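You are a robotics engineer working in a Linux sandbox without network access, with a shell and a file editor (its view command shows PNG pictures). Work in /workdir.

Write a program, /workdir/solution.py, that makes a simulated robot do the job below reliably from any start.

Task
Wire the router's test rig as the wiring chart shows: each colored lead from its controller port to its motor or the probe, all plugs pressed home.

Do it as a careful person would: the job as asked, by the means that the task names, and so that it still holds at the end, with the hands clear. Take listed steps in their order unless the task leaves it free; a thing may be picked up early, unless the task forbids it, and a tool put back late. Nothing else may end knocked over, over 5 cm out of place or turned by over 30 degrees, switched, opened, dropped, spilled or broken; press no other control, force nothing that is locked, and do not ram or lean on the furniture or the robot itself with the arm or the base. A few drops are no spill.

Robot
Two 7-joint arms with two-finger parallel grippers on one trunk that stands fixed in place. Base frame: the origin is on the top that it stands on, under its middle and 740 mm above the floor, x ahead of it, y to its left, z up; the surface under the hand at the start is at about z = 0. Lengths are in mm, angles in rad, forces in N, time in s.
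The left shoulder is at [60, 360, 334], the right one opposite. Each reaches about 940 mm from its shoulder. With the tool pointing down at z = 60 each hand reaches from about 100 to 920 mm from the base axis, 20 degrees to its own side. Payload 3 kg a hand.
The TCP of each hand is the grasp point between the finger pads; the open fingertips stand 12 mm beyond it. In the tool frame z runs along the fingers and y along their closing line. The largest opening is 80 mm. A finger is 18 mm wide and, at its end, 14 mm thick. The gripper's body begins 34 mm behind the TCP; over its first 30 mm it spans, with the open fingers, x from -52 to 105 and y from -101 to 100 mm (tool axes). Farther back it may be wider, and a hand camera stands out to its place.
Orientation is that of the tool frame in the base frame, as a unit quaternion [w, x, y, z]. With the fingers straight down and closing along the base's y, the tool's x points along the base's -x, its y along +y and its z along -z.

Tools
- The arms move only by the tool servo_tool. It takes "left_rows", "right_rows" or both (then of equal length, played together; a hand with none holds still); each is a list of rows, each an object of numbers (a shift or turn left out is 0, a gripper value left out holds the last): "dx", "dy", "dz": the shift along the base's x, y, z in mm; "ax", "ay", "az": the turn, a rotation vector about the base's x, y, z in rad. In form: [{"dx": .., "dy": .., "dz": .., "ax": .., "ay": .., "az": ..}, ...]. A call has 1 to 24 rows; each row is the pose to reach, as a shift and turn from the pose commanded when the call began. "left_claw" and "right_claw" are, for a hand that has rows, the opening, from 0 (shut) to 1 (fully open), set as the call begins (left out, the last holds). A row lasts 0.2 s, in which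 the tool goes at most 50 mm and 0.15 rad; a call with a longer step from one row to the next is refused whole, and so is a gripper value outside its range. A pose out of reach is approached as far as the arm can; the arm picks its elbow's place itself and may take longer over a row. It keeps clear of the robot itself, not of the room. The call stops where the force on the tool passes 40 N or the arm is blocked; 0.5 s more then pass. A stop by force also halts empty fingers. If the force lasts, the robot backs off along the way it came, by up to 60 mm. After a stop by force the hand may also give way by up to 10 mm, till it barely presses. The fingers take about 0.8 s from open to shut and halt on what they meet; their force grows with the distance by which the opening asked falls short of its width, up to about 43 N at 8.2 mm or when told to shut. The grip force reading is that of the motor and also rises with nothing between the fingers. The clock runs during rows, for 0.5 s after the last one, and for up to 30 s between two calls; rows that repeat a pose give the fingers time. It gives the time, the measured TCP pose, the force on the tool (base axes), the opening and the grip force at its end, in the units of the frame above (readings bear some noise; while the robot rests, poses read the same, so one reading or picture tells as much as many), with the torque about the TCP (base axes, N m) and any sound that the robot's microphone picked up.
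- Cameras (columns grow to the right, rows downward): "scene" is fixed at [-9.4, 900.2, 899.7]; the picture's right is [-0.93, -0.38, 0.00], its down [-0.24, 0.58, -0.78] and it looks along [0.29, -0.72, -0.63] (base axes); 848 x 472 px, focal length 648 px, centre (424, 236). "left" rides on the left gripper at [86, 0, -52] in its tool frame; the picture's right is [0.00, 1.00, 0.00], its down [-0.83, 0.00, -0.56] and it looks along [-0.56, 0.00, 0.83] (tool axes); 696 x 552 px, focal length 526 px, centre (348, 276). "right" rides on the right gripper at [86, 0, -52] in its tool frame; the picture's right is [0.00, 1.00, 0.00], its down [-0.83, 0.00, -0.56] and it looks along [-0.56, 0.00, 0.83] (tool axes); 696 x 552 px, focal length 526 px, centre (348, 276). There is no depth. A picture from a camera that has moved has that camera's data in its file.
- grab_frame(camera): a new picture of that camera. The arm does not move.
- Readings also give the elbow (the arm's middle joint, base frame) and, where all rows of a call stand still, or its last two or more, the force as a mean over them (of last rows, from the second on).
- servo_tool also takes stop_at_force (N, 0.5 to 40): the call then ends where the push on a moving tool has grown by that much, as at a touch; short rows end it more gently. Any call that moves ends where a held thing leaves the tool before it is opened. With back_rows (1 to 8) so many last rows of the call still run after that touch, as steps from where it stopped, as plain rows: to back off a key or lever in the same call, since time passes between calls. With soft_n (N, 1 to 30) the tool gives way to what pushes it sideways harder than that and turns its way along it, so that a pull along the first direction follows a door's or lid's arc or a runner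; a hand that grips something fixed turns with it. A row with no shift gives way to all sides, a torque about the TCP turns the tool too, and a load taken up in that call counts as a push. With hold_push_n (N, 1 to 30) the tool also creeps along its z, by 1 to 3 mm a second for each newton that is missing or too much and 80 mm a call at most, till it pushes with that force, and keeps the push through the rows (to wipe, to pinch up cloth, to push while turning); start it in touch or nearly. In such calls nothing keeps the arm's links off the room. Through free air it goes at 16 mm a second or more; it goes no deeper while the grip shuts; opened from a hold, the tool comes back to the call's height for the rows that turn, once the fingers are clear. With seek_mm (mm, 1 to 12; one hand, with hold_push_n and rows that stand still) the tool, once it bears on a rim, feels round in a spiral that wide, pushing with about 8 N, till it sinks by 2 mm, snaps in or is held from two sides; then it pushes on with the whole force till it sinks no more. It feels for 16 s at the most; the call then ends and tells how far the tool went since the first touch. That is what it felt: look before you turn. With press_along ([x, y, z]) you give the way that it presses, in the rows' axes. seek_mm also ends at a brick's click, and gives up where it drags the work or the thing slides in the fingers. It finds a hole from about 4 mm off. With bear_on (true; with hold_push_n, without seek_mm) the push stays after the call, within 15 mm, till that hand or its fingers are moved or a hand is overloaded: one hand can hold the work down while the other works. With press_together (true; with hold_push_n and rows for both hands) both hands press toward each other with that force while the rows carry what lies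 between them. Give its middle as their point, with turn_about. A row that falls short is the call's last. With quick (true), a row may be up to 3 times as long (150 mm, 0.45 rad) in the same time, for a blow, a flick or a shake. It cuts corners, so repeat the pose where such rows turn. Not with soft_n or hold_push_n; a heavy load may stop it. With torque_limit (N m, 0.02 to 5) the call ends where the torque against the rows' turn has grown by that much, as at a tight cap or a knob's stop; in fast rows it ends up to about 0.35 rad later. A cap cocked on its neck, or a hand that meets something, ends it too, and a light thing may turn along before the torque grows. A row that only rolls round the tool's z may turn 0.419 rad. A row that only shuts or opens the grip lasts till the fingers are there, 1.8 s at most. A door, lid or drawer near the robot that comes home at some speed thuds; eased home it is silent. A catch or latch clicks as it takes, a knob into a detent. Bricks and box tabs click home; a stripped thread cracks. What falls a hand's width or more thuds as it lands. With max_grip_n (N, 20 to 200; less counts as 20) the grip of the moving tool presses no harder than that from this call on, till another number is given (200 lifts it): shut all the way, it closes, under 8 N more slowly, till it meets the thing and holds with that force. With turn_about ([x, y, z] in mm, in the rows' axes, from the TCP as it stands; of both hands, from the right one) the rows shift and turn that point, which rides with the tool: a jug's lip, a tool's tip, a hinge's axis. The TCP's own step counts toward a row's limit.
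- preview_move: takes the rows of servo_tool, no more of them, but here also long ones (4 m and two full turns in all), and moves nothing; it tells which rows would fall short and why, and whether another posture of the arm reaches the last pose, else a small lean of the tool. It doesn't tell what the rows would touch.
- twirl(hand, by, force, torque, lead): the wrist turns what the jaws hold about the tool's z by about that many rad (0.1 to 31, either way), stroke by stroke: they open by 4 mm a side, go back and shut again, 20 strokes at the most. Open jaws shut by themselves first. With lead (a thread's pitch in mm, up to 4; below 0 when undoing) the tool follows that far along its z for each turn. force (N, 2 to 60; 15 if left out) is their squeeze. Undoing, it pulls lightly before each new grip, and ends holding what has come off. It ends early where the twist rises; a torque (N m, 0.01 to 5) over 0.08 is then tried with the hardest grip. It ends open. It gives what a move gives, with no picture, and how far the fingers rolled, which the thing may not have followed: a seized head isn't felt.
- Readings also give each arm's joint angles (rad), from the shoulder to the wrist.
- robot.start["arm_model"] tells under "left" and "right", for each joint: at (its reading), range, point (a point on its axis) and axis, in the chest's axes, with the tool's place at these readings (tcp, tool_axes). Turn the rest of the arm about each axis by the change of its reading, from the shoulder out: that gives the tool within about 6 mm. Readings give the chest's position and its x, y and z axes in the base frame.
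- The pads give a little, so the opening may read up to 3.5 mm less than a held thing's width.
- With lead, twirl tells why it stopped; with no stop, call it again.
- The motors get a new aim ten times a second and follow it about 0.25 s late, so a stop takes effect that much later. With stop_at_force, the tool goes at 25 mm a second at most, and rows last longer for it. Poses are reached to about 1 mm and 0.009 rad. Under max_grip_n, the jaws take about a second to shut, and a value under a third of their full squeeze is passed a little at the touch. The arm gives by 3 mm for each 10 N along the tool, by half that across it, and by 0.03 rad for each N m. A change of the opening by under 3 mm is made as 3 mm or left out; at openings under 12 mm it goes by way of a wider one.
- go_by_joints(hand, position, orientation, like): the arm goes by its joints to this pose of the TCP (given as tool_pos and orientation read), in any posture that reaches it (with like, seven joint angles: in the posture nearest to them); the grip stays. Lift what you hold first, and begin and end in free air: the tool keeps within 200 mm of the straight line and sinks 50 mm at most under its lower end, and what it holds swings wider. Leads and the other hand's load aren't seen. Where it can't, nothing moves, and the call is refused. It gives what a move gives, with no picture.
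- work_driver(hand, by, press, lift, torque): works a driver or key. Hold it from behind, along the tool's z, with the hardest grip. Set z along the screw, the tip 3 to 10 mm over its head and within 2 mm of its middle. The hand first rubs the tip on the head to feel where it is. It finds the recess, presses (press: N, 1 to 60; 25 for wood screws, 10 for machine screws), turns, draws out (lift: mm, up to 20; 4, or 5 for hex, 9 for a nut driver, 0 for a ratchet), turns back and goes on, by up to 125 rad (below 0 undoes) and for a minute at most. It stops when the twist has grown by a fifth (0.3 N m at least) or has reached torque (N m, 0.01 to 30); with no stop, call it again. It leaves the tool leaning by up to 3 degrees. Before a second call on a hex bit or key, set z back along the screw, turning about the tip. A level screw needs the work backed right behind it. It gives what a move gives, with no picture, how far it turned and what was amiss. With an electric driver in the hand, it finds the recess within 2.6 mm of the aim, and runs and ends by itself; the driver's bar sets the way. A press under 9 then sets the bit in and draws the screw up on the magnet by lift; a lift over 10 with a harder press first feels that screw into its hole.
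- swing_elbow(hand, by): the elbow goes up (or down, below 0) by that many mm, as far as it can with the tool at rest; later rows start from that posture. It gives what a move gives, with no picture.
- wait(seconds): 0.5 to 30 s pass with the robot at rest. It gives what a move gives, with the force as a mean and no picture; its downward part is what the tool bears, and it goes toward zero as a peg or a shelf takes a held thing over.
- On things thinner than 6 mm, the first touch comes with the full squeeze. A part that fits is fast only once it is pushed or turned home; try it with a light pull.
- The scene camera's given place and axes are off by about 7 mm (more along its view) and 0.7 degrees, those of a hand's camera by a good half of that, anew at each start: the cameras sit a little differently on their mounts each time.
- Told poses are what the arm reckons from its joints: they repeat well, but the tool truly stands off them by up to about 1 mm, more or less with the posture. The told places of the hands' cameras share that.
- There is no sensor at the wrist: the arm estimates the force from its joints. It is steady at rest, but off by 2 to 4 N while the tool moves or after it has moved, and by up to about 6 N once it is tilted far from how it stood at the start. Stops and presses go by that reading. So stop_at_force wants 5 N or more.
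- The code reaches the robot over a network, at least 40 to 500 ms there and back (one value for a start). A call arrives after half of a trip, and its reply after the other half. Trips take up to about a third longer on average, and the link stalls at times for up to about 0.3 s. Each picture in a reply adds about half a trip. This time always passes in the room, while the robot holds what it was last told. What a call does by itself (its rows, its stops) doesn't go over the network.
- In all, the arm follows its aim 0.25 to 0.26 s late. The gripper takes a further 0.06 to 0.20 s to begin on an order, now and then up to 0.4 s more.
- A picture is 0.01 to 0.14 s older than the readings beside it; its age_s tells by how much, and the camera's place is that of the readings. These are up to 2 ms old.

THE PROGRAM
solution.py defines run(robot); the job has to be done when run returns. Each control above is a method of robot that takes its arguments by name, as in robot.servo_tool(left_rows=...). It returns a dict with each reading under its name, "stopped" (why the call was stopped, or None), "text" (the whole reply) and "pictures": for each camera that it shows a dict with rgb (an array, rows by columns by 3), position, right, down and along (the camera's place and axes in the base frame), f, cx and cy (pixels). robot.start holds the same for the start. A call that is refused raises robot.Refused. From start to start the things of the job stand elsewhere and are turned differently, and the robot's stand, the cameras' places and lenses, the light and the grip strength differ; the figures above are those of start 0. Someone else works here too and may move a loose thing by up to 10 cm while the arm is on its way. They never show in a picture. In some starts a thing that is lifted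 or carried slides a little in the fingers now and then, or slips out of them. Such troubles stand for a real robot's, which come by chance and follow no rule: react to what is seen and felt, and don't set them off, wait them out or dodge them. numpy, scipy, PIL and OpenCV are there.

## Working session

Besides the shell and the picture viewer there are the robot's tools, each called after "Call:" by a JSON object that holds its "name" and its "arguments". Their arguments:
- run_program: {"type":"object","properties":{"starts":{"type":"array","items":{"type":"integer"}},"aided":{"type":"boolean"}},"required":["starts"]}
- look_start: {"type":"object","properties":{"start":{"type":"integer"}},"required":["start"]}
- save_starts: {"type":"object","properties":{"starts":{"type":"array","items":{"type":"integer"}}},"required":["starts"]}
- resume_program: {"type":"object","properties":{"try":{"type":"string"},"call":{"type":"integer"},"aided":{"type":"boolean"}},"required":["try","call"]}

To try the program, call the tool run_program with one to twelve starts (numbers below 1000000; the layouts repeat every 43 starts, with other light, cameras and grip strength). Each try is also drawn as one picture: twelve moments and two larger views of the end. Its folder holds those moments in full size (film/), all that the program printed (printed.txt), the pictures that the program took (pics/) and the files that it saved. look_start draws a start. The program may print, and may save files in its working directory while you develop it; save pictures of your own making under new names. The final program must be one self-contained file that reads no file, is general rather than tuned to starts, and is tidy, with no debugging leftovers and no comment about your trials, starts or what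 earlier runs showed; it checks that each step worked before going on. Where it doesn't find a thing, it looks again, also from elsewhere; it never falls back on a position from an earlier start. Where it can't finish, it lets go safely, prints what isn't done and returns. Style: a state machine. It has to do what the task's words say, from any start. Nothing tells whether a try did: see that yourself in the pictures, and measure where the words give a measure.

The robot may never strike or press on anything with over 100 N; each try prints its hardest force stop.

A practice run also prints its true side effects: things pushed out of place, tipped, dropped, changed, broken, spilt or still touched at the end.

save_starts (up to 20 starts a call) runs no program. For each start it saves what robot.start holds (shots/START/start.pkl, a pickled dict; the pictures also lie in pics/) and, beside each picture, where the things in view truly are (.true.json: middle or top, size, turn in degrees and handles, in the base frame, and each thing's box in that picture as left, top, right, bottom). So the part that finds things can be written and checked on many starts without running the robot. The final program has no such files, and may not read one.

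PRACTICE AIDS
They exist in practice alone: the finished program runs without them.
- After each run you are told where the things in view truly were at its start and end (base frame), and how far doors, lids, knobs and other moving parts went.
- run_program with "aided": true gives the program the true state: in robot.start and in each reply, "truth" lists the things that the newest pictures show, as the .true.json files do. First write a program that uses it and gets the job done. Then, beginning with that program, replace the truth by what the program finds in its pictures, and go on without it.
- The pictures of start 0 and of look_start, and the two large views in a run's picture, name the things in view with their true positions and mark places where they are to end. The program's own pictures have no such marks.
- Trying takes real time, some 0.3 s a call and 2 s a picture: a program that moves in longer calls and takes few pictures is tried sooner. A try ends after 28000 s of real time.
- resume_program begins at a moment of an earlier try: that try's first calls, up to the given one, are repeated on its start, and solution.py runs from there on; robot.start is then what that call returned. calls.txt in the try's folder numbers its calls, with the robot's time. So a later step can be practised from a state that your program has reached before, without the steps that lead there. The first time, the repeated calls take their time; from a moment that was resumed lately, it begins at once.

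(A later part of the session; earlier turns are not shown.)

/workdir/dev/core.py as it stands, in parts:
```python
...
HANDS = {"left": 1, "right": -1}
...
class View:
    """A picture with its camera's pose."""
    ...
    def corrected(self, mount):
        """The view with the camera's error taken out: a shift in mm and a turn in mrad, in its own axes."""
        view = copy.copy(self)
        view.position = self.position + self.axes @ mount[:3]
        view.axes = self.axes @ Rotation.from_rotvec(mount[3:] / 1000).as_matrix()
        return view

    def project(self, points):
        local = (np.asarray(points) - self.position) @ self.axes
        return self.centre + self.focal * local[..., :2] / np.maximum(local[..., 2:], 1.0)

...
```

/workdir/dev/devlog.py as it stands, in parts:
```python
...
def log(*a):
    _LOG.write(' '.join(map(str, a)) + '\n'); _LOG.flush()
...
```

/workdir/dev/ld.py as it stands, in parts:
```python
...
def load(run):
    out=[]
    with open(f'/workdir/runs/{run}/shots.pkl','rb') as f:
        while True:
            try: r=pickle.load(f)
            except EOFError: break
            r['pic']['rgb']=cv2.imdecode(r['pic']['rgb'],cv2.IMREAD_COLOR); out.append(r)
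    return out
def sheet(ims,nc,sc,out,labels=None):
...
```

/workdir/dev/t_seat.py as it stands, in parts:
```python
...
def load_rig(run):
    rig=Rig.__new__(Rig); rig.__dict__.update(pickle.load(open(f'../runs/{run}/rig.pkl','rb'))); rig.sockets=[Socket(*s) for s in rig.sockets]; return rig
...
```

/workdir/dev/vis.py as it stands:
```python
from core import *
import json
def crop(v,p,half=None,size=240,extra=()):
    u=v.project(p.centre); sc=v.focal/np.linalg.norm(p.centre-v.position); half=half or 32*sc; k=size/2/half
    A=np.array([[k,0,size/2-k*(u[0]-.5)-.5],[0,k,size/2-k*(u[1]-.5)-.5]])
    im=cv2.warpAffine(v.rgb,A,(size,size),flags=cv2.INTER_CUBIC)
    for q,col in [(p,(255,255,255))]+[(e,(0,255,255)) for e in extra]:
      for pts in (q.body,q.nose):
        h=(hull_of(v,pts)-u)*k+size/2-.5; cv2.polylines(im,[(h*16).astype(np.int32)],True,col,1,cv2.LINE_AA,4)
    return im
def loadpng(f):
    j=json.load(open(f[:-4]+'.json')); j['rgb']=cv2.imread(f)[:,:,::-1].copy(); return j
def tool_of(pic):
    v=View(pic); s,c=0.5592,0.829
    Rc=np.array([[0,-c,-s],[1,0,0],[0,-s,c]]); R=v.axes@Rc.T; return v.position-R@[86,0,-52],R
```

```bash
cd /workdir; cat dev/devlog.py dev/tail_log.py dev/t_plan.py dev/top.py dev/lg.py dev/ld.py dev/exp.sh dev/ed.py dev/build.sh
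```

```text
# ---- dev logging
import pickle as _pk, time as _time, builtins as _bi
np.set_printoptions(precision=2, suppress=True, linewidth=170)
_LOG = open('log.txt', 'w'); _SHOTS = []; _T0 = _time.time()
def log(*a):
    _LOG.write(' '.join(map(str, a)) + '\n'); _LOG.flush()
class Spy:
    def __init__(s, r): s.r = r; s.start = r.start; s.Refused = r.Refused; s.n = 0; s.last = r.start; s.truth = None; s.tag = ''
    def __getattr__(s, name):
        def f(**kw):
            s.n += 1
            try: r = getattr(s.r, name)(**kw)
            except s.Refused as e:
                log('   #%d %s REFUSED %s' % (s.n, name, e)); raise
            if name == 'grab_frame':
                s.truth = r.get('truth'); c = kw['camera']
                p = dict(r['pictures'][c]); p['rgb'] = cv2.imencode('.png', np.asarray(p['rgb']))[1]
                rec = dict(n=s.n, cam=c, pic=p, truth=s.truth, tag=s.tag, state={k: v for k, v in s.last.items() if k.startswith(c + '_')})
                with open('shots.pkl', 'ab') as fh: _pk.dump(rec, fh)
                log('   #%d pic %s' % (s.n, c))
            elif name == 'preview_move': 'fall short' in r['text'] and log('   #%d preview' % s.n, r['text'][:170])
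            else:
                s.last = r
                ex = {k: v for k, v in r.items() if k not in ('t', 'chest position', 'chest axes', 'pictures', 'text', 'stopped', 'truth') and not k.startswith(('stops so', 'left_', 'right_', 'left joints', 'right joints', 'stopped in'))}
                for h in ('left', 'right'):
                    if h + '_rows' in kw or kw.get('hand') == h:
                        log('   #%d %s t=%s %s n=%d' % (s.n, name[:5], r['t'], h[0], len(kw.get(h + '_rows', []))), r[h + '_tool_pos'], 'F', r[h + '_contact_force'], 'w', r[h + '_grip_width'], 'j', np.round(r[h + '_joint angles'], 1).tolist(), {k: v for k, v in kw.items() if k in ('hold_push_n', 'seek_mm', 'stop_at_force')} or '', (r['stopped'] or '')[:110], ex or '')
            return r
        return f
MOST_ROUNDS = 24
def _pl(p): return '%s(%.1f,%.1f,%.1f h%.0f p%.2f r%.2f s%.2f%s)' % (p.color[0], *p.centre, np.degrees(p.heading), p.pitch, np.arctan2(p.axes[2, 1], p.axes[2, 2]), p.score, ' cov' * int(p.covered) + ' EDGE' * int(p.on_edge))
def _ps(p): return '%s(%d,%d h%.0f s%.1f%s)' % (p.color[0], *p.centre[:2], np.degrees(p.heading), p.score, ' cov' * int(p.covered) + ' EDGE' * int(p.on_edge))
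def _truth(robot, color=None):
    return ' '.join('%s(%d,%d,%d h%d t%d)' % (t['name'][0], *t['centre'], (t['yaw'] + 270) % 360 - 180, t['tilt']) for t in robot.truth or [] if t['name'].endswith('plug') and (color is None or t['name'].startswith(color)))
def run(robot):
    robot = Spy(robot); drive(robot, Job(robot), State.LOCATE_RIG)
def drive(robot, job, state):
    import traceback
    trail = ['']; fail = job.failure
    def failure(*a):
        log('  FAILED in', state.name); trail[-1] += '!%s@%d' % (state.name[:4], robot.n); return fail(*a)
    job.failure = failure
    try:
        while state is not State.DONE:
            log('==', state.name, 'call', robot.n); robot.tag = state.name; t = _time.process_time()
            new = job.step(state); g = job.chosen
            if _time.process_time() - t > 4: log('  cpu %.1f' % (_time.process_time() - t))
            if state is State.LOCATE_RIG and job.rig: log('  rig', job.rig.mounts, job.rig.origin, job.rig.heading, [(s.label, s.on_controller, s.point.round(1).tolist()) for s in job.rig.sockets]); _pk.dump(job.rig.mounts, open('mounts.pkl', 'wb')); _pk.dump({k: v if k != 'sockets' else [(s.label, s.on_controller, s.point) for s in v] for k, v in job.rig.__dict__.items()}, open('rig.pkl', 'wb'))
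            if state in (State.SURVEY, State.SEARCH) and job.scene: log('  scene', *map(_ps, job.scene.plugs), job.scene.missing or '', 'filled', ''.join(str(int(s.filled)) for s in job.rig.sockets)); log('  truth', _truth(robot))
            if state is State.SEARCH: trail.append('?%s@%d' % (''.join(c[0] for c in job.scene.missing), robot.n))
            if state in (State.PLAN, State.INSPECT) and g: log('  grasp', g.hold.name, g.arm.hand, _pl(g.plug), g.pose[0], 'lean %.2f cost %.0f' % (g.lean, g.cost), '->', job.socket.name, _truth(robot, g.plug.color) if state is State.INSPECT else '')
            if state is State.PLAN and g: trail.append(g.plug.color[0] + (g.hold.name[0] if not g.roll else 'R%d' % g.roll) + 'b' * int(g.hold is Hold.SIDES and g.held.axes[0, 0] < 0) + 'x' * int(g.arm.side * g.pose[0][1] < 0) + 'e' * int(g.plug.on_edge and not g.roll))
            if state is State.RESEAT: trail.append('RESEAT@%d' % robot.n)
            if state is State.MEASURE and job.held:
                a = job.arm; log('  held', _pl(job.held.carried_to(a.position, a.axes)), 'in tool', job.held.centre, 'was', g.held.centre, _truth(robot, g.plug.color))
            if state is State.INSERT: log('  depth %.1f' % job.nose_depth()); trail[-1] += '+' if job.socket.filled else '-@%d' % robot.n
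            state = new
    except Exception:
        log(traceback.format_exc()); print(traceback.format_exc()[-600:])
    msg = ' '.join(trail) + ' | t=%s real %.0f' % (robot.last['t'], _time.time() - _T0)
    log('TRAIL', msg); print(msg)
"""t_plan.py RUN N [all]: plan offline on the survey pictures N, N+1"""
from t_seat import *
import time
class Rb: pass
run,n=sys.argv[1],int(sys.argv[2]); R=[r for r in load(run) if r['n']>=n]; R=list(itertools.takewhile(lambda r:r['tag'] in('SURVEY','SEARCH'),R))
rb=Rb(); rb.start=pickle.load(open('../shots/0/start.pkl','rb')); arms=[Arm(rb,h) for h in HANDS]; rig=load_rig(run)
V=[View(r['pic']).corrected(rig.mounts[r['cam']]) for r in R]
for a in arms: a.rig=rig
for s in rig.sockets: s.filled=any(depth_in_socket(v,rig.seated(s)) is not None for v in V[:2] if v.shows(rig.seated(s).body,4).all())
t=time.time(); sc=Scene(V,rig,FAR_SLACK); P=Planner(arms,rig); print('scene %.1f'%(time.time()-t),sc.missing,[int(s.filled) for s in rig.sockets])
t=time.time(); C=P.choices(sc); print('choices %.1f'%(time.time()-t),len(C)); seen=set()
for g,k in C:
    key=(g.plug.color,k.name,g.hold if len(sys.argv)>3 else 0,g.roll)
    if key in seen: continue
    seen.add(key); t=time.time(); ex=''
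    if g.hold is Hold.CABLE: ex=P.drag_goals(sc,g,k)[:1]
    elif not P.insertion(g,k): ex=P.resting_poses(sc,g,g.held,k)[:1]
    print('  ',g.plug.color,g.plug.centre,'cov'*int(g.plug.covered),'edge'*g.plug.on_edge,k.label,k.on_controller,g.hold.name,g.roll,"back"*int(g.held.axes[0,0]<-.5),g.arm.hand,g.pose[0],'lean %.2f'%g.lean,round(g.cost),ex and (ex[0][0],ex[0][1][:,2].round(2)),'%.1fs'%(time.time()-t))
"""top.py RUN:N ... : top-down mosaic of the survey pair at/after call N"""
from t_seat import *
def top(run,n,k=0.62):
    rig=load_rig(run); R=[r for r in load(run) if r['tag']=='SURVEY']; R=[r for r in R if r['n']>=n][:2] or R[-2:]
    X,Y=np.meshgrid(np.arange(560,60,-1/k),np.arange(620,-620,-1/k),indexing='ij'); P=np.stack([X,Y,0*X+5],-1); out=np.zeros(X.shape+(3,),np.uint8)
    for r in R:
        v=View(r['pic']).corrected(rig.mounts[r['cam']]); u=v.project(P).astype(np.float32)-.5
        im=cv2.remap(v.rgb,u[...,0],u[...,1],cv2.INTER_LINEAR); im=np.clip(im*(190/np.percentile(v.rgb,70)),0,255).astype(np.uint8); m=(Y*HANDS[r['cam']]>=-30*HANDS[r['cam']]); out[m]=im[m]
    return out,f"{run} {R[0]['n']}"
if __name__=='__main__':
    T=[top(a.split(':')[0],int(a.split(':')[1])) for a in sys.argv[1:]]
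    sheet([t[0] for t in T],2,1,'g.png',[t[1] for t in T])
#!/usr/bin/env python3
"""lg.py run from to [width]: log lines between call numbers, compact"""
import sys,re
run,a,b=sys.argv[1],int(sys.argv[2]),int(sys.argv[3]); w=int(sys.argv[4]) if len(sys.argv)>4 else 230; n=0
for l in open(f'/workdir/runs/{run}/log.txt'):
    m=re.match(r'\s+#(\d+)|== \w+ call (\d+)',l)
    if m: n=int(m.group(1) or m.group(2))
    if a<=n<=b and ' pic ' not in l:
        if len(sys.argv)<=5: l=re.sub(r' j \[[^\]]*\]','',l)
        l=l.replace('the force on the tool changed by as much as was asked','touch').replace('the commanded pose','cp').replace('servo ','').replace(', ',',')
        if l.startswith('=='): print(l.split()[1],end=' '); continue
        print(l.strip()[:w*2 if l.startswith(('  scene','  truth')) else w])
import pickle,cv2,numpy as np
def load(run):
    out=[]
    with open(f'/workdir/runs/{run}/shots.pkl','rb') as f:
        while True:
            try: r=pickle.load(f)
            except EOFError: break
            r['pic']['rgb']=cv2.imdecode(r['pic']['rgb'],cv2.IMREAD_COLOR); out.append(r)
    return out
def sheet(ims,nc,sc,out,labels=None):
    ims=[cv2.resize(np.ascontiguousarray(i),None,fx=sc,fy=sc,interpolation=cv2.INTER_AREA if sc<1 else cv2.INTER_CUBIC) for i in ims]
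    h=max(i.shape[0] for i in ims);w=max(i.shape[1] for i in ims)
    cs=[]
    for k,i in enumerate(ims):
        c=np.zeros((h,w,3),np.uint8);c[:i.shape[0],:i.shape[1]]=i if i.ndim==3 else i[...,None]
        if labels: cv2.putText(c,str(labels[k]),(3,14),0,0.45,(255,0,255),1)
        cs.append(c)
    while len(cs)%nc: cs.append(cs[0]*0)
    cv2.imwrite(out,np.vstack([np.hstack(cs[i:i+nc]) for i in range(0,len(cs),nc)])[:,:,::-1])
#!/bin/bash
# exp.sh RUN body.py : solution.py = core + logging + rig of RUN + body (defines exp(robot, job))
cd /workdir; cat dev/src/*.py > dev/core.py
python3 - "$1" <<'P' > /tmp/embed.py
import pickle,sys,numpy as np
run=sys.argv[1]; r=pickle.load(open(f'/workdir/runs/{run}/rig.pkl','rb'))
s=pickle.load(open('/workdir/shots/0/start.pkl','rb'))
print('_RIG=',repr(pickle.dumps(r))); print('_MODEL=',repr(pickle.dumps(s['arm_model'])))
print('''
def make_job(robot):
    robot.start.setdefault('arm_model', _pk.loads(_MODEL))
    job = Job(robot); rig = Rig.__new__(Rig); rig.__dict__.update(_pk.loads(_RIG))
    rig.sockets = [Socket(*s) for s in rig.sockets]; job.rig = rig; job.planner = Planner(job.arms, rig)
    for a in job.arms: a.rig = rig
    return job
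''')
P
cat dev/core.py dev/devlog.py dev/tail_log.py /tmp/embed.py dev/$2 > solution.py; python3 -m py_compile solution.py && echo built
def edit(name, *pairs):
    p='/workdir/dev/src/'+name; s=open(p).read()
    for old,new in pairs:
        if isinstance(old,tuple):
            a=s.index(old[0]); b=s.index(old[1],a) if old[1] else len(s); s=s[:a]+new+s[b:]
        else:
            assert s.count(old)==1,(name,old,s.count(old)); s=s.replace(old,new)
    open(p,'w').write(s)
#!/bin/bash
cd /workdir
cat dev/src/*.py > dev/core.py
if [ -n "$1" ]; then cat dev/core.py dev/devlog.py dev/tail_$1.py > solution.py; else cp dev/core.py solution.py; fi
python3 -m py_compile solution.py && echo built $(wc -l < solution.py)
```

```bash
cd /workdir; for s in 1 3 4 5 6 7 9 10 11 12 13 22; do echo "== $s"; grep -h TRAIL runs/024_start$s/printed.txt | cut -c1-400; done; nproc; free -g | head -2
```

```text
== 1
== 3
== 4
== 5
== 6
== 7
== 9
== 10
== 11
== 12
== 13
== 22
2
               total        used        free      shared  buff/cache   available
Mem:               3           0           3           0           0           3
```

```bash
cd /workdir; for s in 1 3 4 5 6 7 9 10 11 12 13 22; do echo "== $s"; grep -h TRAIL runs/024_start$s/log.txt | cut -c1-400; done; cat dev/t_seat.py | head -30; cat dev/layouts.py
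```

```text
== 1
TRAIL  ySbx+ rSbx+ bE bSbx+ gE ?@163 ySx+ ?@196 rE ?@228 rS+ ?@260 bE ?@292 bSbx+ ?@326 gS+ gR-1 gS+ | t=713.0 real 1102
== 3
TRAIL  rSbx+ gSbx+ yS+ bEx bSbx+ ySx+ bS+ rE rSx+ gE!GRAS@278 gCx gE!WITH@320 gS+ gE!WITH@357 gCx gSx+ | t=727.5 real 1196
== 4
TRAIL  ySbx+ bE bSbx+ rEx rS+ gCx gR1x!WITH@183 gSbx+ rE bE gE gR-1!WITH@295 gS+ bSxe+ yCx rSx rS+ yC ySx+ | t=835.6 real 1290
== 5
TRAIL  bSbx+ rSbx+ yE ySbx+ gE ?@162 gS+ rEx RESEAT@216+ rS+ ySbx+ bE gSx+ bSbx+ | t=695.0 real 1098
== 6
TRAIL  ySbx+ rE rS+ bE bS+ bS+ gEx!INSP@182 gCx gSbx+ ?@242 rE ?@271 rE ?@300 rS+ ?@329 yE ?@363 yS+ ?@392 gCx gSx+ | t=849.5 real 1212
== 7
TRAIL  gSbx+ yS-@74!INSE@82-@82 ?@105 yS+ rE rS+ bEx ?@211 bSbx+ ?@243 bR1x!WITH@253 bE!WITH@263 rE rS+ ?@317 yC RESEAT@344+ yE!GRAS@369 yC ySx+ gCx gR-1!WITH@457 bR1x gSbx+ bR-1x bSx!WITH@548 bExe bS!WITH@584 bS | t=1091.8 real 1751
== 9
TRAIL  bSbx+ gSbx+ yS+ rEx rSbx+ ySx+ bE ?@225 bR-1!WITH@235 bS+ rEx rSbx+ gCx gS+ | t=660.8 real 1002
== 10
TRAIL  rE rS+ yEx gCx bEx yE gSbx+ yS+ bE bSbx!CARR@261 bS+ rE ySbx+ bSx+ rS!WITH@380 gCx ?@406 gSx+ rS!INSP@440 rSx!INSP@454 rEx!GRAS@471 rC!GRAS@490 rCx!GRAS@509 rC!GRAS@527 rCx!GRAS@546 rCx | t=866.2 real 1456
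== 11
TRAIL  gSbx+ rSbx+ bE bSbx+ rE rSbx+ yE yS+ yS+ gE ?@298 bE ?@328 bEe ?@360 bSe+ ?@392 gS+ | t=602.1 real 1040
== 12
TRAIL  ySbx+ gSx+ rEx rS+ bE bSbx+ bEx gSx+ rE rS+ bR1x!WITH@288 bSbx+ bSbx | t=557.2 real 846
== 13
TRAIL  bEx bSbx+ rEx rSbx+ yE ?@168 yS+ yS+ rSbx+ gCx gSbx+ bR1x!WITH@306 bE bS+ gCx gEx gS!GRAS@412 gEx gS+ | t=927.4 real 1313
== 22
TRAIL  ySbx+ rEx rSbx+ bE ?@131 bR1!WITH@141 bS+ gE ?@200 gS+ yEx ySbx+ rS+ bCx gSbx+ bC!GRAS@362 bCx!GRAS@381 bCx bE!WITH@419 bR1x bSbx+ bSb!WITH@482 bCe bC!WITH@515 bC!WITH@525 bC | t=872.3 real 1535
from vis import *
from ld import *
import pickle,sys,glob,core
np.set_printoptions(precision=1,suppress=True,linewidth=160)
def load_rig(run):
    rig=Rig.__new__(Rig); rig.__dict__.update(pickle.load(open(f'../runs/{run}/rig.pkl','rb'))); rig.sockets=[Socket(*s) for s in rig.sockets]; return rig
if __name__=='__main__':
  ims=[]
  for run in sorted(glob.glob('../runs/'+sys.argv[1])):
    run=run.split('/')[-1]; rig=load_rig(run); D={}; E=[]
    for r in [r for r in load(run) if r['tag']=='SURVEY' and r['truth']]:
        v=View(r['pic']).corrected(rig.mounts[r['cam']])
        for i,s in enumerate(rig.sockets):
            g=rig.seated(s)
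            if not v.shows(g.body,4).all(): continue
            there=any(np.linalg.norm(np.array(t['centre'])-g.centre)<4 for t in r['truth'] if t['name'].endswith('plug'))
            f=fit_plug(v,g.moved([-3,0,0,0,0,0]),np.array([6,2,.3,.01,.02,.03]),g.place(box([12,-14,-9],[40,14,9])))
            if there: D.setdefault((i,r['cam'][0]),[]).append([*(f.centre-g.centre)[:2],f.score,color_share(v,g)])
            else: E.append((round(f.score,2),round(color_share(v,g),2),r['n'],i))
    print(run,'empty',sorted(E)[-2:])
    for k,d in sorted(D.items()): d=np.array(d); print('  ',k,len(d),'dx',d[:,0].min().round(1),d[:,0].max().round(1),'dy',d[:,1].mean().round(1),'score',d[:,2].min().round(2),'share',d[:,3].min().round(2))
import json,glob,numpy as np
def plugs(s):
    out=[]
    for cam in ('scene','left','right'):
        for t in json.load(open(f'/workdir/shots/{s}/pics/000_{cam}.true.json'))['things']:
            if t['name'].endswith('plug') and not any(o['name']==t['name'] and np.linalg.norm(np.array(o['centre'])-t['centre'])<3 for o in out): out.append(t)
    return out
if __name__=='__main__':
    for s in range(43):
        P=plugs(s); P.sort(key=lambda t:(t['name'],-t['centre'][1]))
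        print(s,' '.join('%s(%d,%d,h%d%s)'%(t['name'][0],t['centre'][0],t['centre'][1],(t['yaw']+90+180)%360-180,'' if abs(t['tilt']-90)<4 and t['centre'][2]<10 else ' z%d t%d'%(t['centre'][2],t['tilt'])) for t in P))
```

```bash
cd /workdir/dev; python3 t_plan.py 024_start12 314 all; python3 top.py 024_start12:314 024_start10:300 024_start7:500 024_start22:490; python3 lg.py 024_start12 300 330
```

```text
scene 0.3 [] [1, 0, 1, 1, 1, 1, 1, 1]
choices 0.1 0
#301 t=524.3 r n=20 [421.0,179.8,81.0] F [-2.2,2.1,-1.0] w 19.2
MEASURE #302 t=525.4 r n=2 [421.5,179.5,54.7] F [-1.0,1.3,0.6] w 19.2
held b(424.7,179.5,46.5 h-0 p-0.00 r-0.01 s0.96) in tool [-1.54  0.    8.66] was [-1.54  0.    8.66] b(423,180,47 h1 t90) b(458,-56,46 h0 t90)
INSERT #304 t=527.0 r n=1 [437.7,179.8,54.7] F [-0.4,1.2,-0.4] w 19.2
#305 t=528.4 r n=3 [444.8,178.8,53.1] F [-0.7,1.8,1.5] w 19.2 {'stop_at_force': 9}
#306 t=532.4 r n=2 [456.3,179.6,54.4] F [-1.8,0.3,-0.1] w 19.2 {'hold_push_n': 24,'seek_mm': 5} stopped in row 2 (right hand): it sank and bears again,or is held from two sides; cp is now t {'the right tool went since the first to
depth 10.6
RELEASE #307 t=533.6 r n=1 [456.3,179.6,54.4] F [-0.6,0.4,-0.4] w 31.4
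#308 t=534.9 r n=3 [436.5,179.7,79.7] F [1.1,0.5,-0.3] w 31.4
SURVEY #310 t=539.9 r n=20 [414.5,-190.5,316.2] F [-0.6,1.6,-0.6] w 31.4
#311 t=542.7 r n=9 [414.5,-375.3,380.0] F [-1.3,0.9,0.5] w 31.4
#313 t=546.0 l n=11 [414.1,374.7,380.1] F [1.0,-1.0,0.2] w 31.4
scene y(157,-487 h-97 s0.9)  filled 10111111
truth g(458,305,46 h0 t89) g(458,-5,46 h0 t90) y(458,-108,46 h-180 t90) y(159,-486,8 h82 t90) r(458,47,46 h1 t89) r(458,-365,46 h0 t89) b(458,180,46 h0 t89) b(458,-56,46 h0 t90)
PLAN #316 t=549.9 l n=6 [399.3,620.3,400.3] F [-0.7,-2.6,1.9] w 31.4
#316 t=549.9 r n=6 [400.4,-620.3,400.3] F [-0.2,1.3,0.3] w 31.4
grasp SIDES right b(352.1,354.8,7.5 h118 p-0.00 r0.00 s0.96) [353.8 352.1  15.7] lean -0.20 cost 12 -> the Z motor
GIVE_UP #318 t=553.2 l n=11 [414.3,375.1,380.4] F [-1.5,2.0,-0.5] w 31.4
#320 t=557.2 r n=11 [414.9,-375.9,380.0] F [-0.8,0.7,0.5] w 31.4
TRAIL  ySbx+ gSx+ rEx rS+ bE bSbx+ bEx gSx+ rE rS+ bR1x!WITH@288 bSbx+ bSbx | t=557.2 real 846
```

View /workdir/dev/g.png

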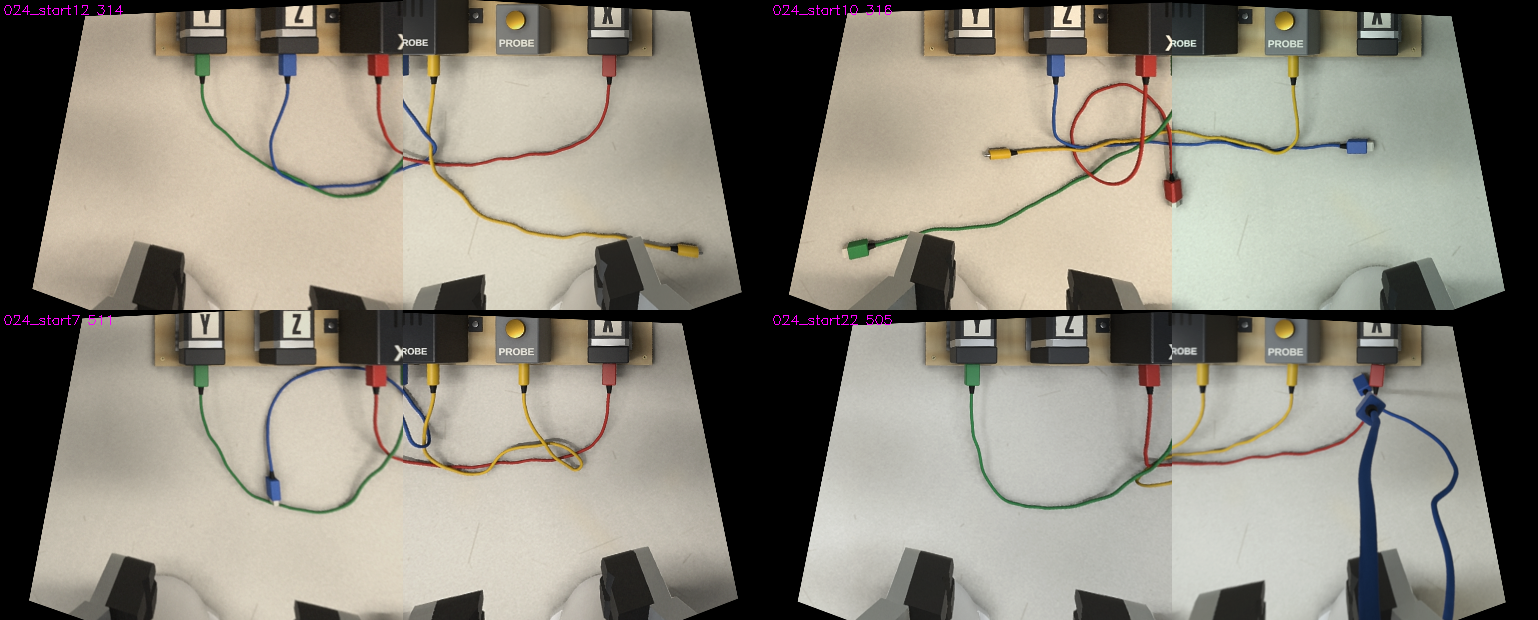

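```bash
cd /workdir/dev; cat > seq.py <<'E'
"""seq.py RUN [first] [count]: all survey mosaics of a run"""
from top import *
import re
run=sys.argv[1]; a=int(sys.argv[2]) if len(sys.argv)>2 else 0; c=int(sys.argv[3]) if len(sys.argv)>3 else 15
L=load(run); rig=load_rig(run); R=[r for r in L if r['tag']=='SURVEY']; k=0.42
txt=open(f'../runs/{run}/log.txt').read()
G=[(int(m.group(1)),m.group(4)[0]+m.group(2)[0]+m.group(3)[0]) for m in re.finditer(r'== PLAN call (\d+)\n(?:.*\n)*?  grasp (\w+) (\w+) (\w)',txt)]
ims=[];labs=[]
for i in range(2*a,min(len(R)-1,2*(a+c)),2):
    X,Y=np.meshgrid(np.arange(520,90,-1/k),np.arange(600,-600,-1/k),indexing='ij'); P=np.stack([X,Y,0*X+5],-1); out=np.zeros(X.shape+(3,),np.uint8)
    for r in R[i:i+2]:
        v=View(r['pic']).corrected(rig.mounts[r['cam']]); u=v.project(P).astype(np.float32)-.5
        im=cv2.remap(v.rgb,u[...,0],u[...,1],cv2.INTER_LINEAR); im=np.clip(im*(190/np.percentile(v.rgb,70)),0,255).astype(np.uint8); m=(Y*HANDS[r['cam']]>=-30*HANDS[r['cam']]); out[m]=im[m]
    nxt=R[i+2]['n'] if i+2<len(R) else 9999
    ims.append(out); labs.append(f"{R[i]['n']} "+' '.join(g for n,g in G if R[i]['n']<n<nxt))
sheet(ims,3,1,'g.png',labs)
E
python3 seq.py 024_start10 0 18
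```

```text
(no output)
```

View /workdir/dev/g.png

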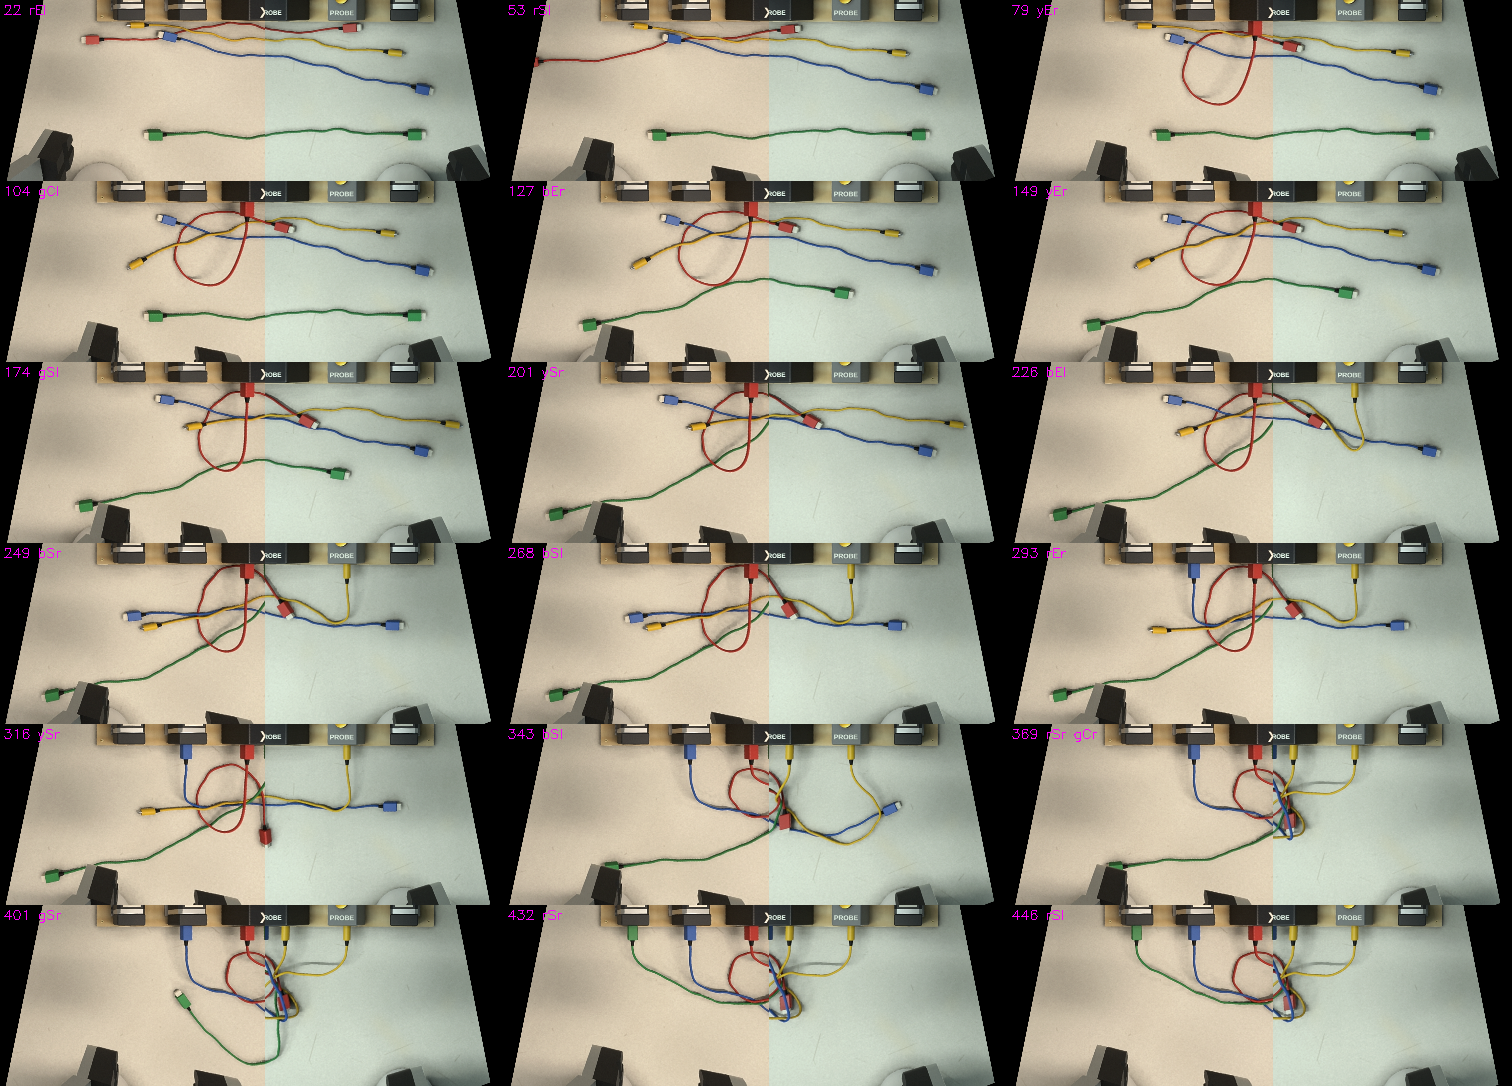

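```bash
cd /workdir/dev; python3 seq.py 024_start7 0 18; cp g.png m0.png; python3 seq.py 024_start22 0 18; cp g.png m1.png
```

```text
(no output)
```

View /workdir/dev/m0.png

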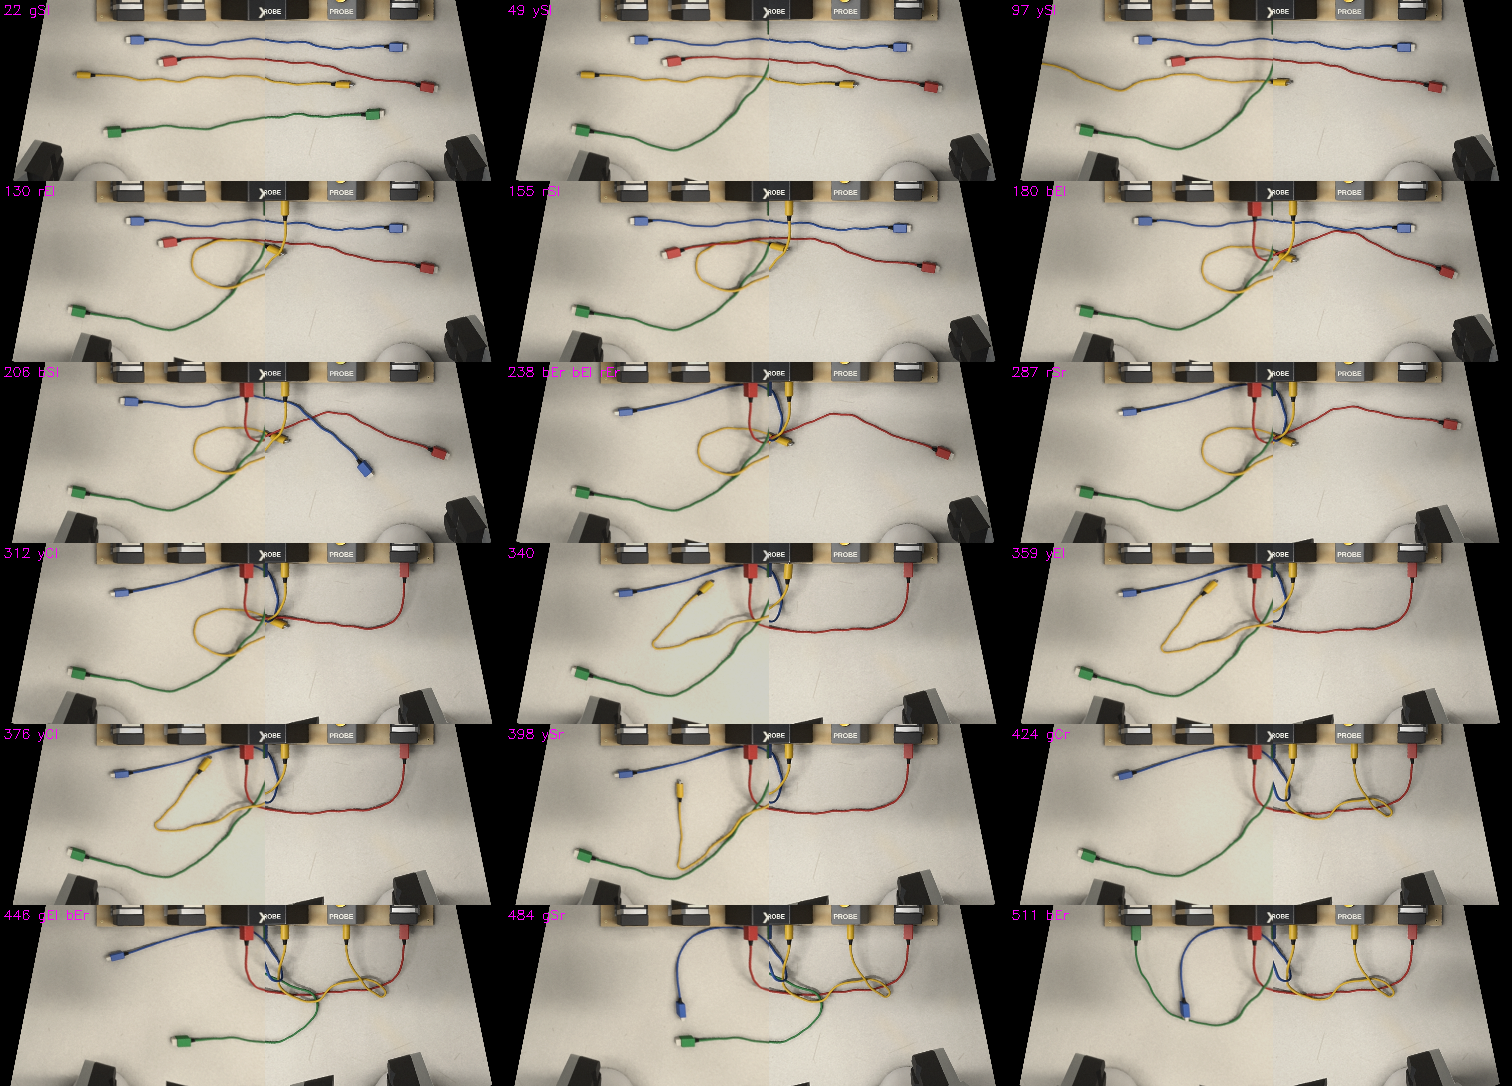

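View /workdir/dev/m1.png

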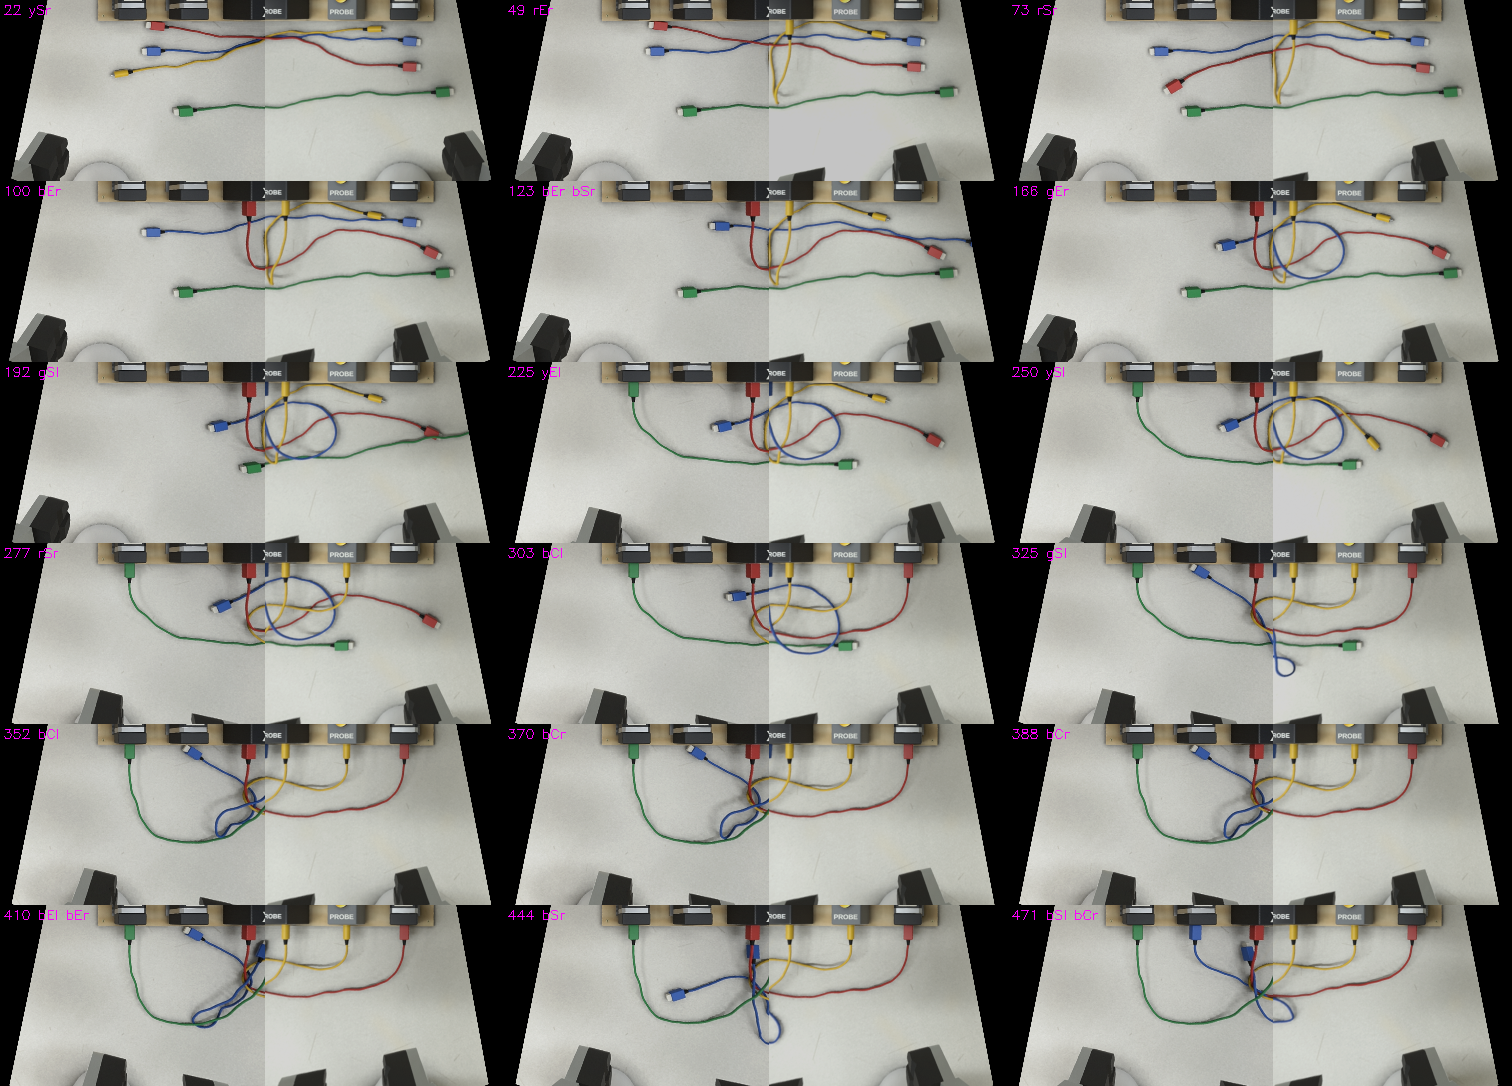

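```bash
cd /workdir/dev; python3 lg.py 024_start22 388 410 170; python3 lg.py 024_start22 484 506 170; python3 - <<'E'
from ld import *
R=[r for r in load('024_start22') if r['n'] in range(392,400) or r['n'] in range(488,507)]
sheet([r['pic']['rgb'] for r in R],2,0.9,'g.png',[f"{r['n']} {r['tag']} {r['cam']}" for r in R])
E
```

```text
scene b(452,141 h59 s0.9)  filled 11111101
truth g(458,305,46 h0 t89) g(458,-4,47 h0 t88) y(458,-108,46 h-1 t90) y(458,-240,46 h-180 t90) r(458,48,45 h0 t91) r(458,-365,46 h-1 t89) b(452,144,8 h-122 t94) b(457,-55,46 h-4 t90)
PLAN #390 t=619.9 l n=6 [399.5,620.2,400.3] F [1.0,-0.1,0.0] w 21.8
#390 t=619.9 r n=6 [400.1,-621.1,400.4] F [-1.1,1.6,-0.1] w 21.8
grasp CABLE right b(452.3,141.9,7.1 h59 p-0.09 r-0.06 s0.91) [315.65 110.65  13.5 ] lean 0.00 cost 86 -> the Z motor
INSPECT #394 t=628.2 r n=20 [358.2,110.3,155.5] F [0.4,-1.2,1.0] w 21.8
#395 t=629.4 r n=3 [315.9,110.2,85.1] F [-0.7,-0.6,1.8] w 21.8
grasp CABLE right b(452.3,141.9,7.1 h59 p-0.09 r-0.06 s0.91) [309.94 103.6   13.5 ] lean 0.00 cost 71 -> the Z motor b(452,144,8 h-122 t94) b(457,-55,46 h-4 t90)
GRASP #397 t=631.4 r n=5 [309.8,103.5,30.1] F [-2.1,-1.6,2.2] w 21.8
#398 t=633.6 r n=8 [310.2,103.2,17.1] F [0.0,-0.7,3.7] w 21.8 {'stop_at_force': 6} stopped in row 8 (right hand): touch; cp now l
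#399 t=634.7 r n=2 [310.3,103.4,17.1] F [0.0,-0.4,3.1] w 21.8 {'stop_at_force': 6} stopped in row 2 (right hand): touch; cp now l
#400 t=635.7 r n=1 [310.2,103.2,17.4] F [-0.3,0.4,1.6] w 3.5
DRAG #401 t=640.0 r n=19 [251.0,140.8,39.5] F [1.4,-1.6,0.6] w 3.1 {'stop_at_force': 8}  {'heard': 'pop'}
#402 t=641.4 r n=4 [251.8,141.0,20.5] F [0.9,-0.9,2.5] w 3.1 {'stop_at_force': 8}
RELEASE #403 t=642.5 r n=1 [251.8,140.7,19.4] F [0.6,-0.3,0.8] w 22.2
SURVEY #404 t=643.7 r n=3 [251.1,140.0,79.6] F [-0.9,0.1,0.5] w 22.2
#406 t=648.4 r n=20 [409.3,-306.2,355.2] F [-1.0,1.4,-1.2] w 22.2
#407 t=649.5 r n=3 [413.7,-374.8,379.1] F [-1.9,1.9,2.0] w 22.2
#409 t=652.3 l n=11 [414.7,375.0,380.4] F [1.0,3.0,1.1] w 21.8
INSPECT #487 t=789.2 r n=20 [300.7,-10.8,119.7] F [-0.3,-1.2,3.2] w 22.2
#488 t=790.3 r n=3 [261.6,-10.4,84.9] F [-0.4,0.9,2.1] w 22.2
grasp CABLE right b(418.2,36.1,1.2 h0 p0.12 r-0.06 s0.74 EDGE) [249.56  -5.94  13.5 ] lean 0.00 cost 76 -> the controller's Z port b(458,180,45 h-180 t92) b(407,39,14 h10
GRASP #490 t=792.5 r n=6 [249.4,-5.8,29.4] F [0.4,-0.1,1.4] w 22.2
#491 t=794.3 r n=6 [249.9,-5.8,13.5] F [-0.6,-0.6,1.9] w 22.2 {'stop_at_force': 6}
#492 t=795.5 r n=1 [249.9,-5.7,13.6] F [-0.4,-0.6,1.9] w 3.9
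DRAG #493 t=800.0 r n=20 [250.0,62.8,39.5] F [1.3,-1.9,1.7] w 3.9 {'stop_at_force': 8}
#494 t=804.6 r n=20 [251.0,161.6,39.5] F [-0.2,-2.7,-1.2] w 3.9 {'stop_at_force': 8}
#495 t=809.2 r n=20 [251.3,259.8,39.3] F [-0.2,-3.1,1.0] w 3.9 {'stop_at_force': 8}
#496 t=811.1 r n=12 [252.3,287.3,39.7] F [-0.8,-4.5,1.1] w 3.9 {'stop_at_force': 8}  {'right hand out of reach,approached as far as the arm can': "row 7 (row 7: the arm w
#497 t=812.5 r n=4 [252.3,286.9,20.3] F [-1.3,-4.3,1.9] w 3.9 {'stop_at_force': 8}
RELEASE #498 t=813.4 r n=1 [251.8,287.7,20.1] F [-1.6,-3.3,0.9] w 21.8
SURVEY #499 t=814.5 r n=3 [251.6,286.9,79.4] F [0.7,-2.5,0.5] w 21.8
#501 t=819.2 r n=20 [403.9,-190.8,327.1] F [-0.5,3.1,1.9] w 21.8   {'heard': 'pop'}
#502 t=820.9 r n=6 [413.8,-374.8,380.0] F [-1.9,0.3,1.9] w 21.8
#504 t=823.7 l n=11 [414.5,374.7,380.4] F [1.5,1.5,-0.2] w 32.0
scene b(415,-347 h-9 s0.2) b(205,-346 h-157 s0.2 EDGE)  filled 11101101
truth g(458,305,46 h0 t90) g(458,-4,46 h0 t89) y(458,-108,46 h-1 t90) y(457,-239,46 h177 t90) r(458,47,47 h1 t88) r(457,-363,46 h-5 t90) b(441,-338,23 h-152 t41) b(443,-375,232 h53 t10)
PLAN 
```

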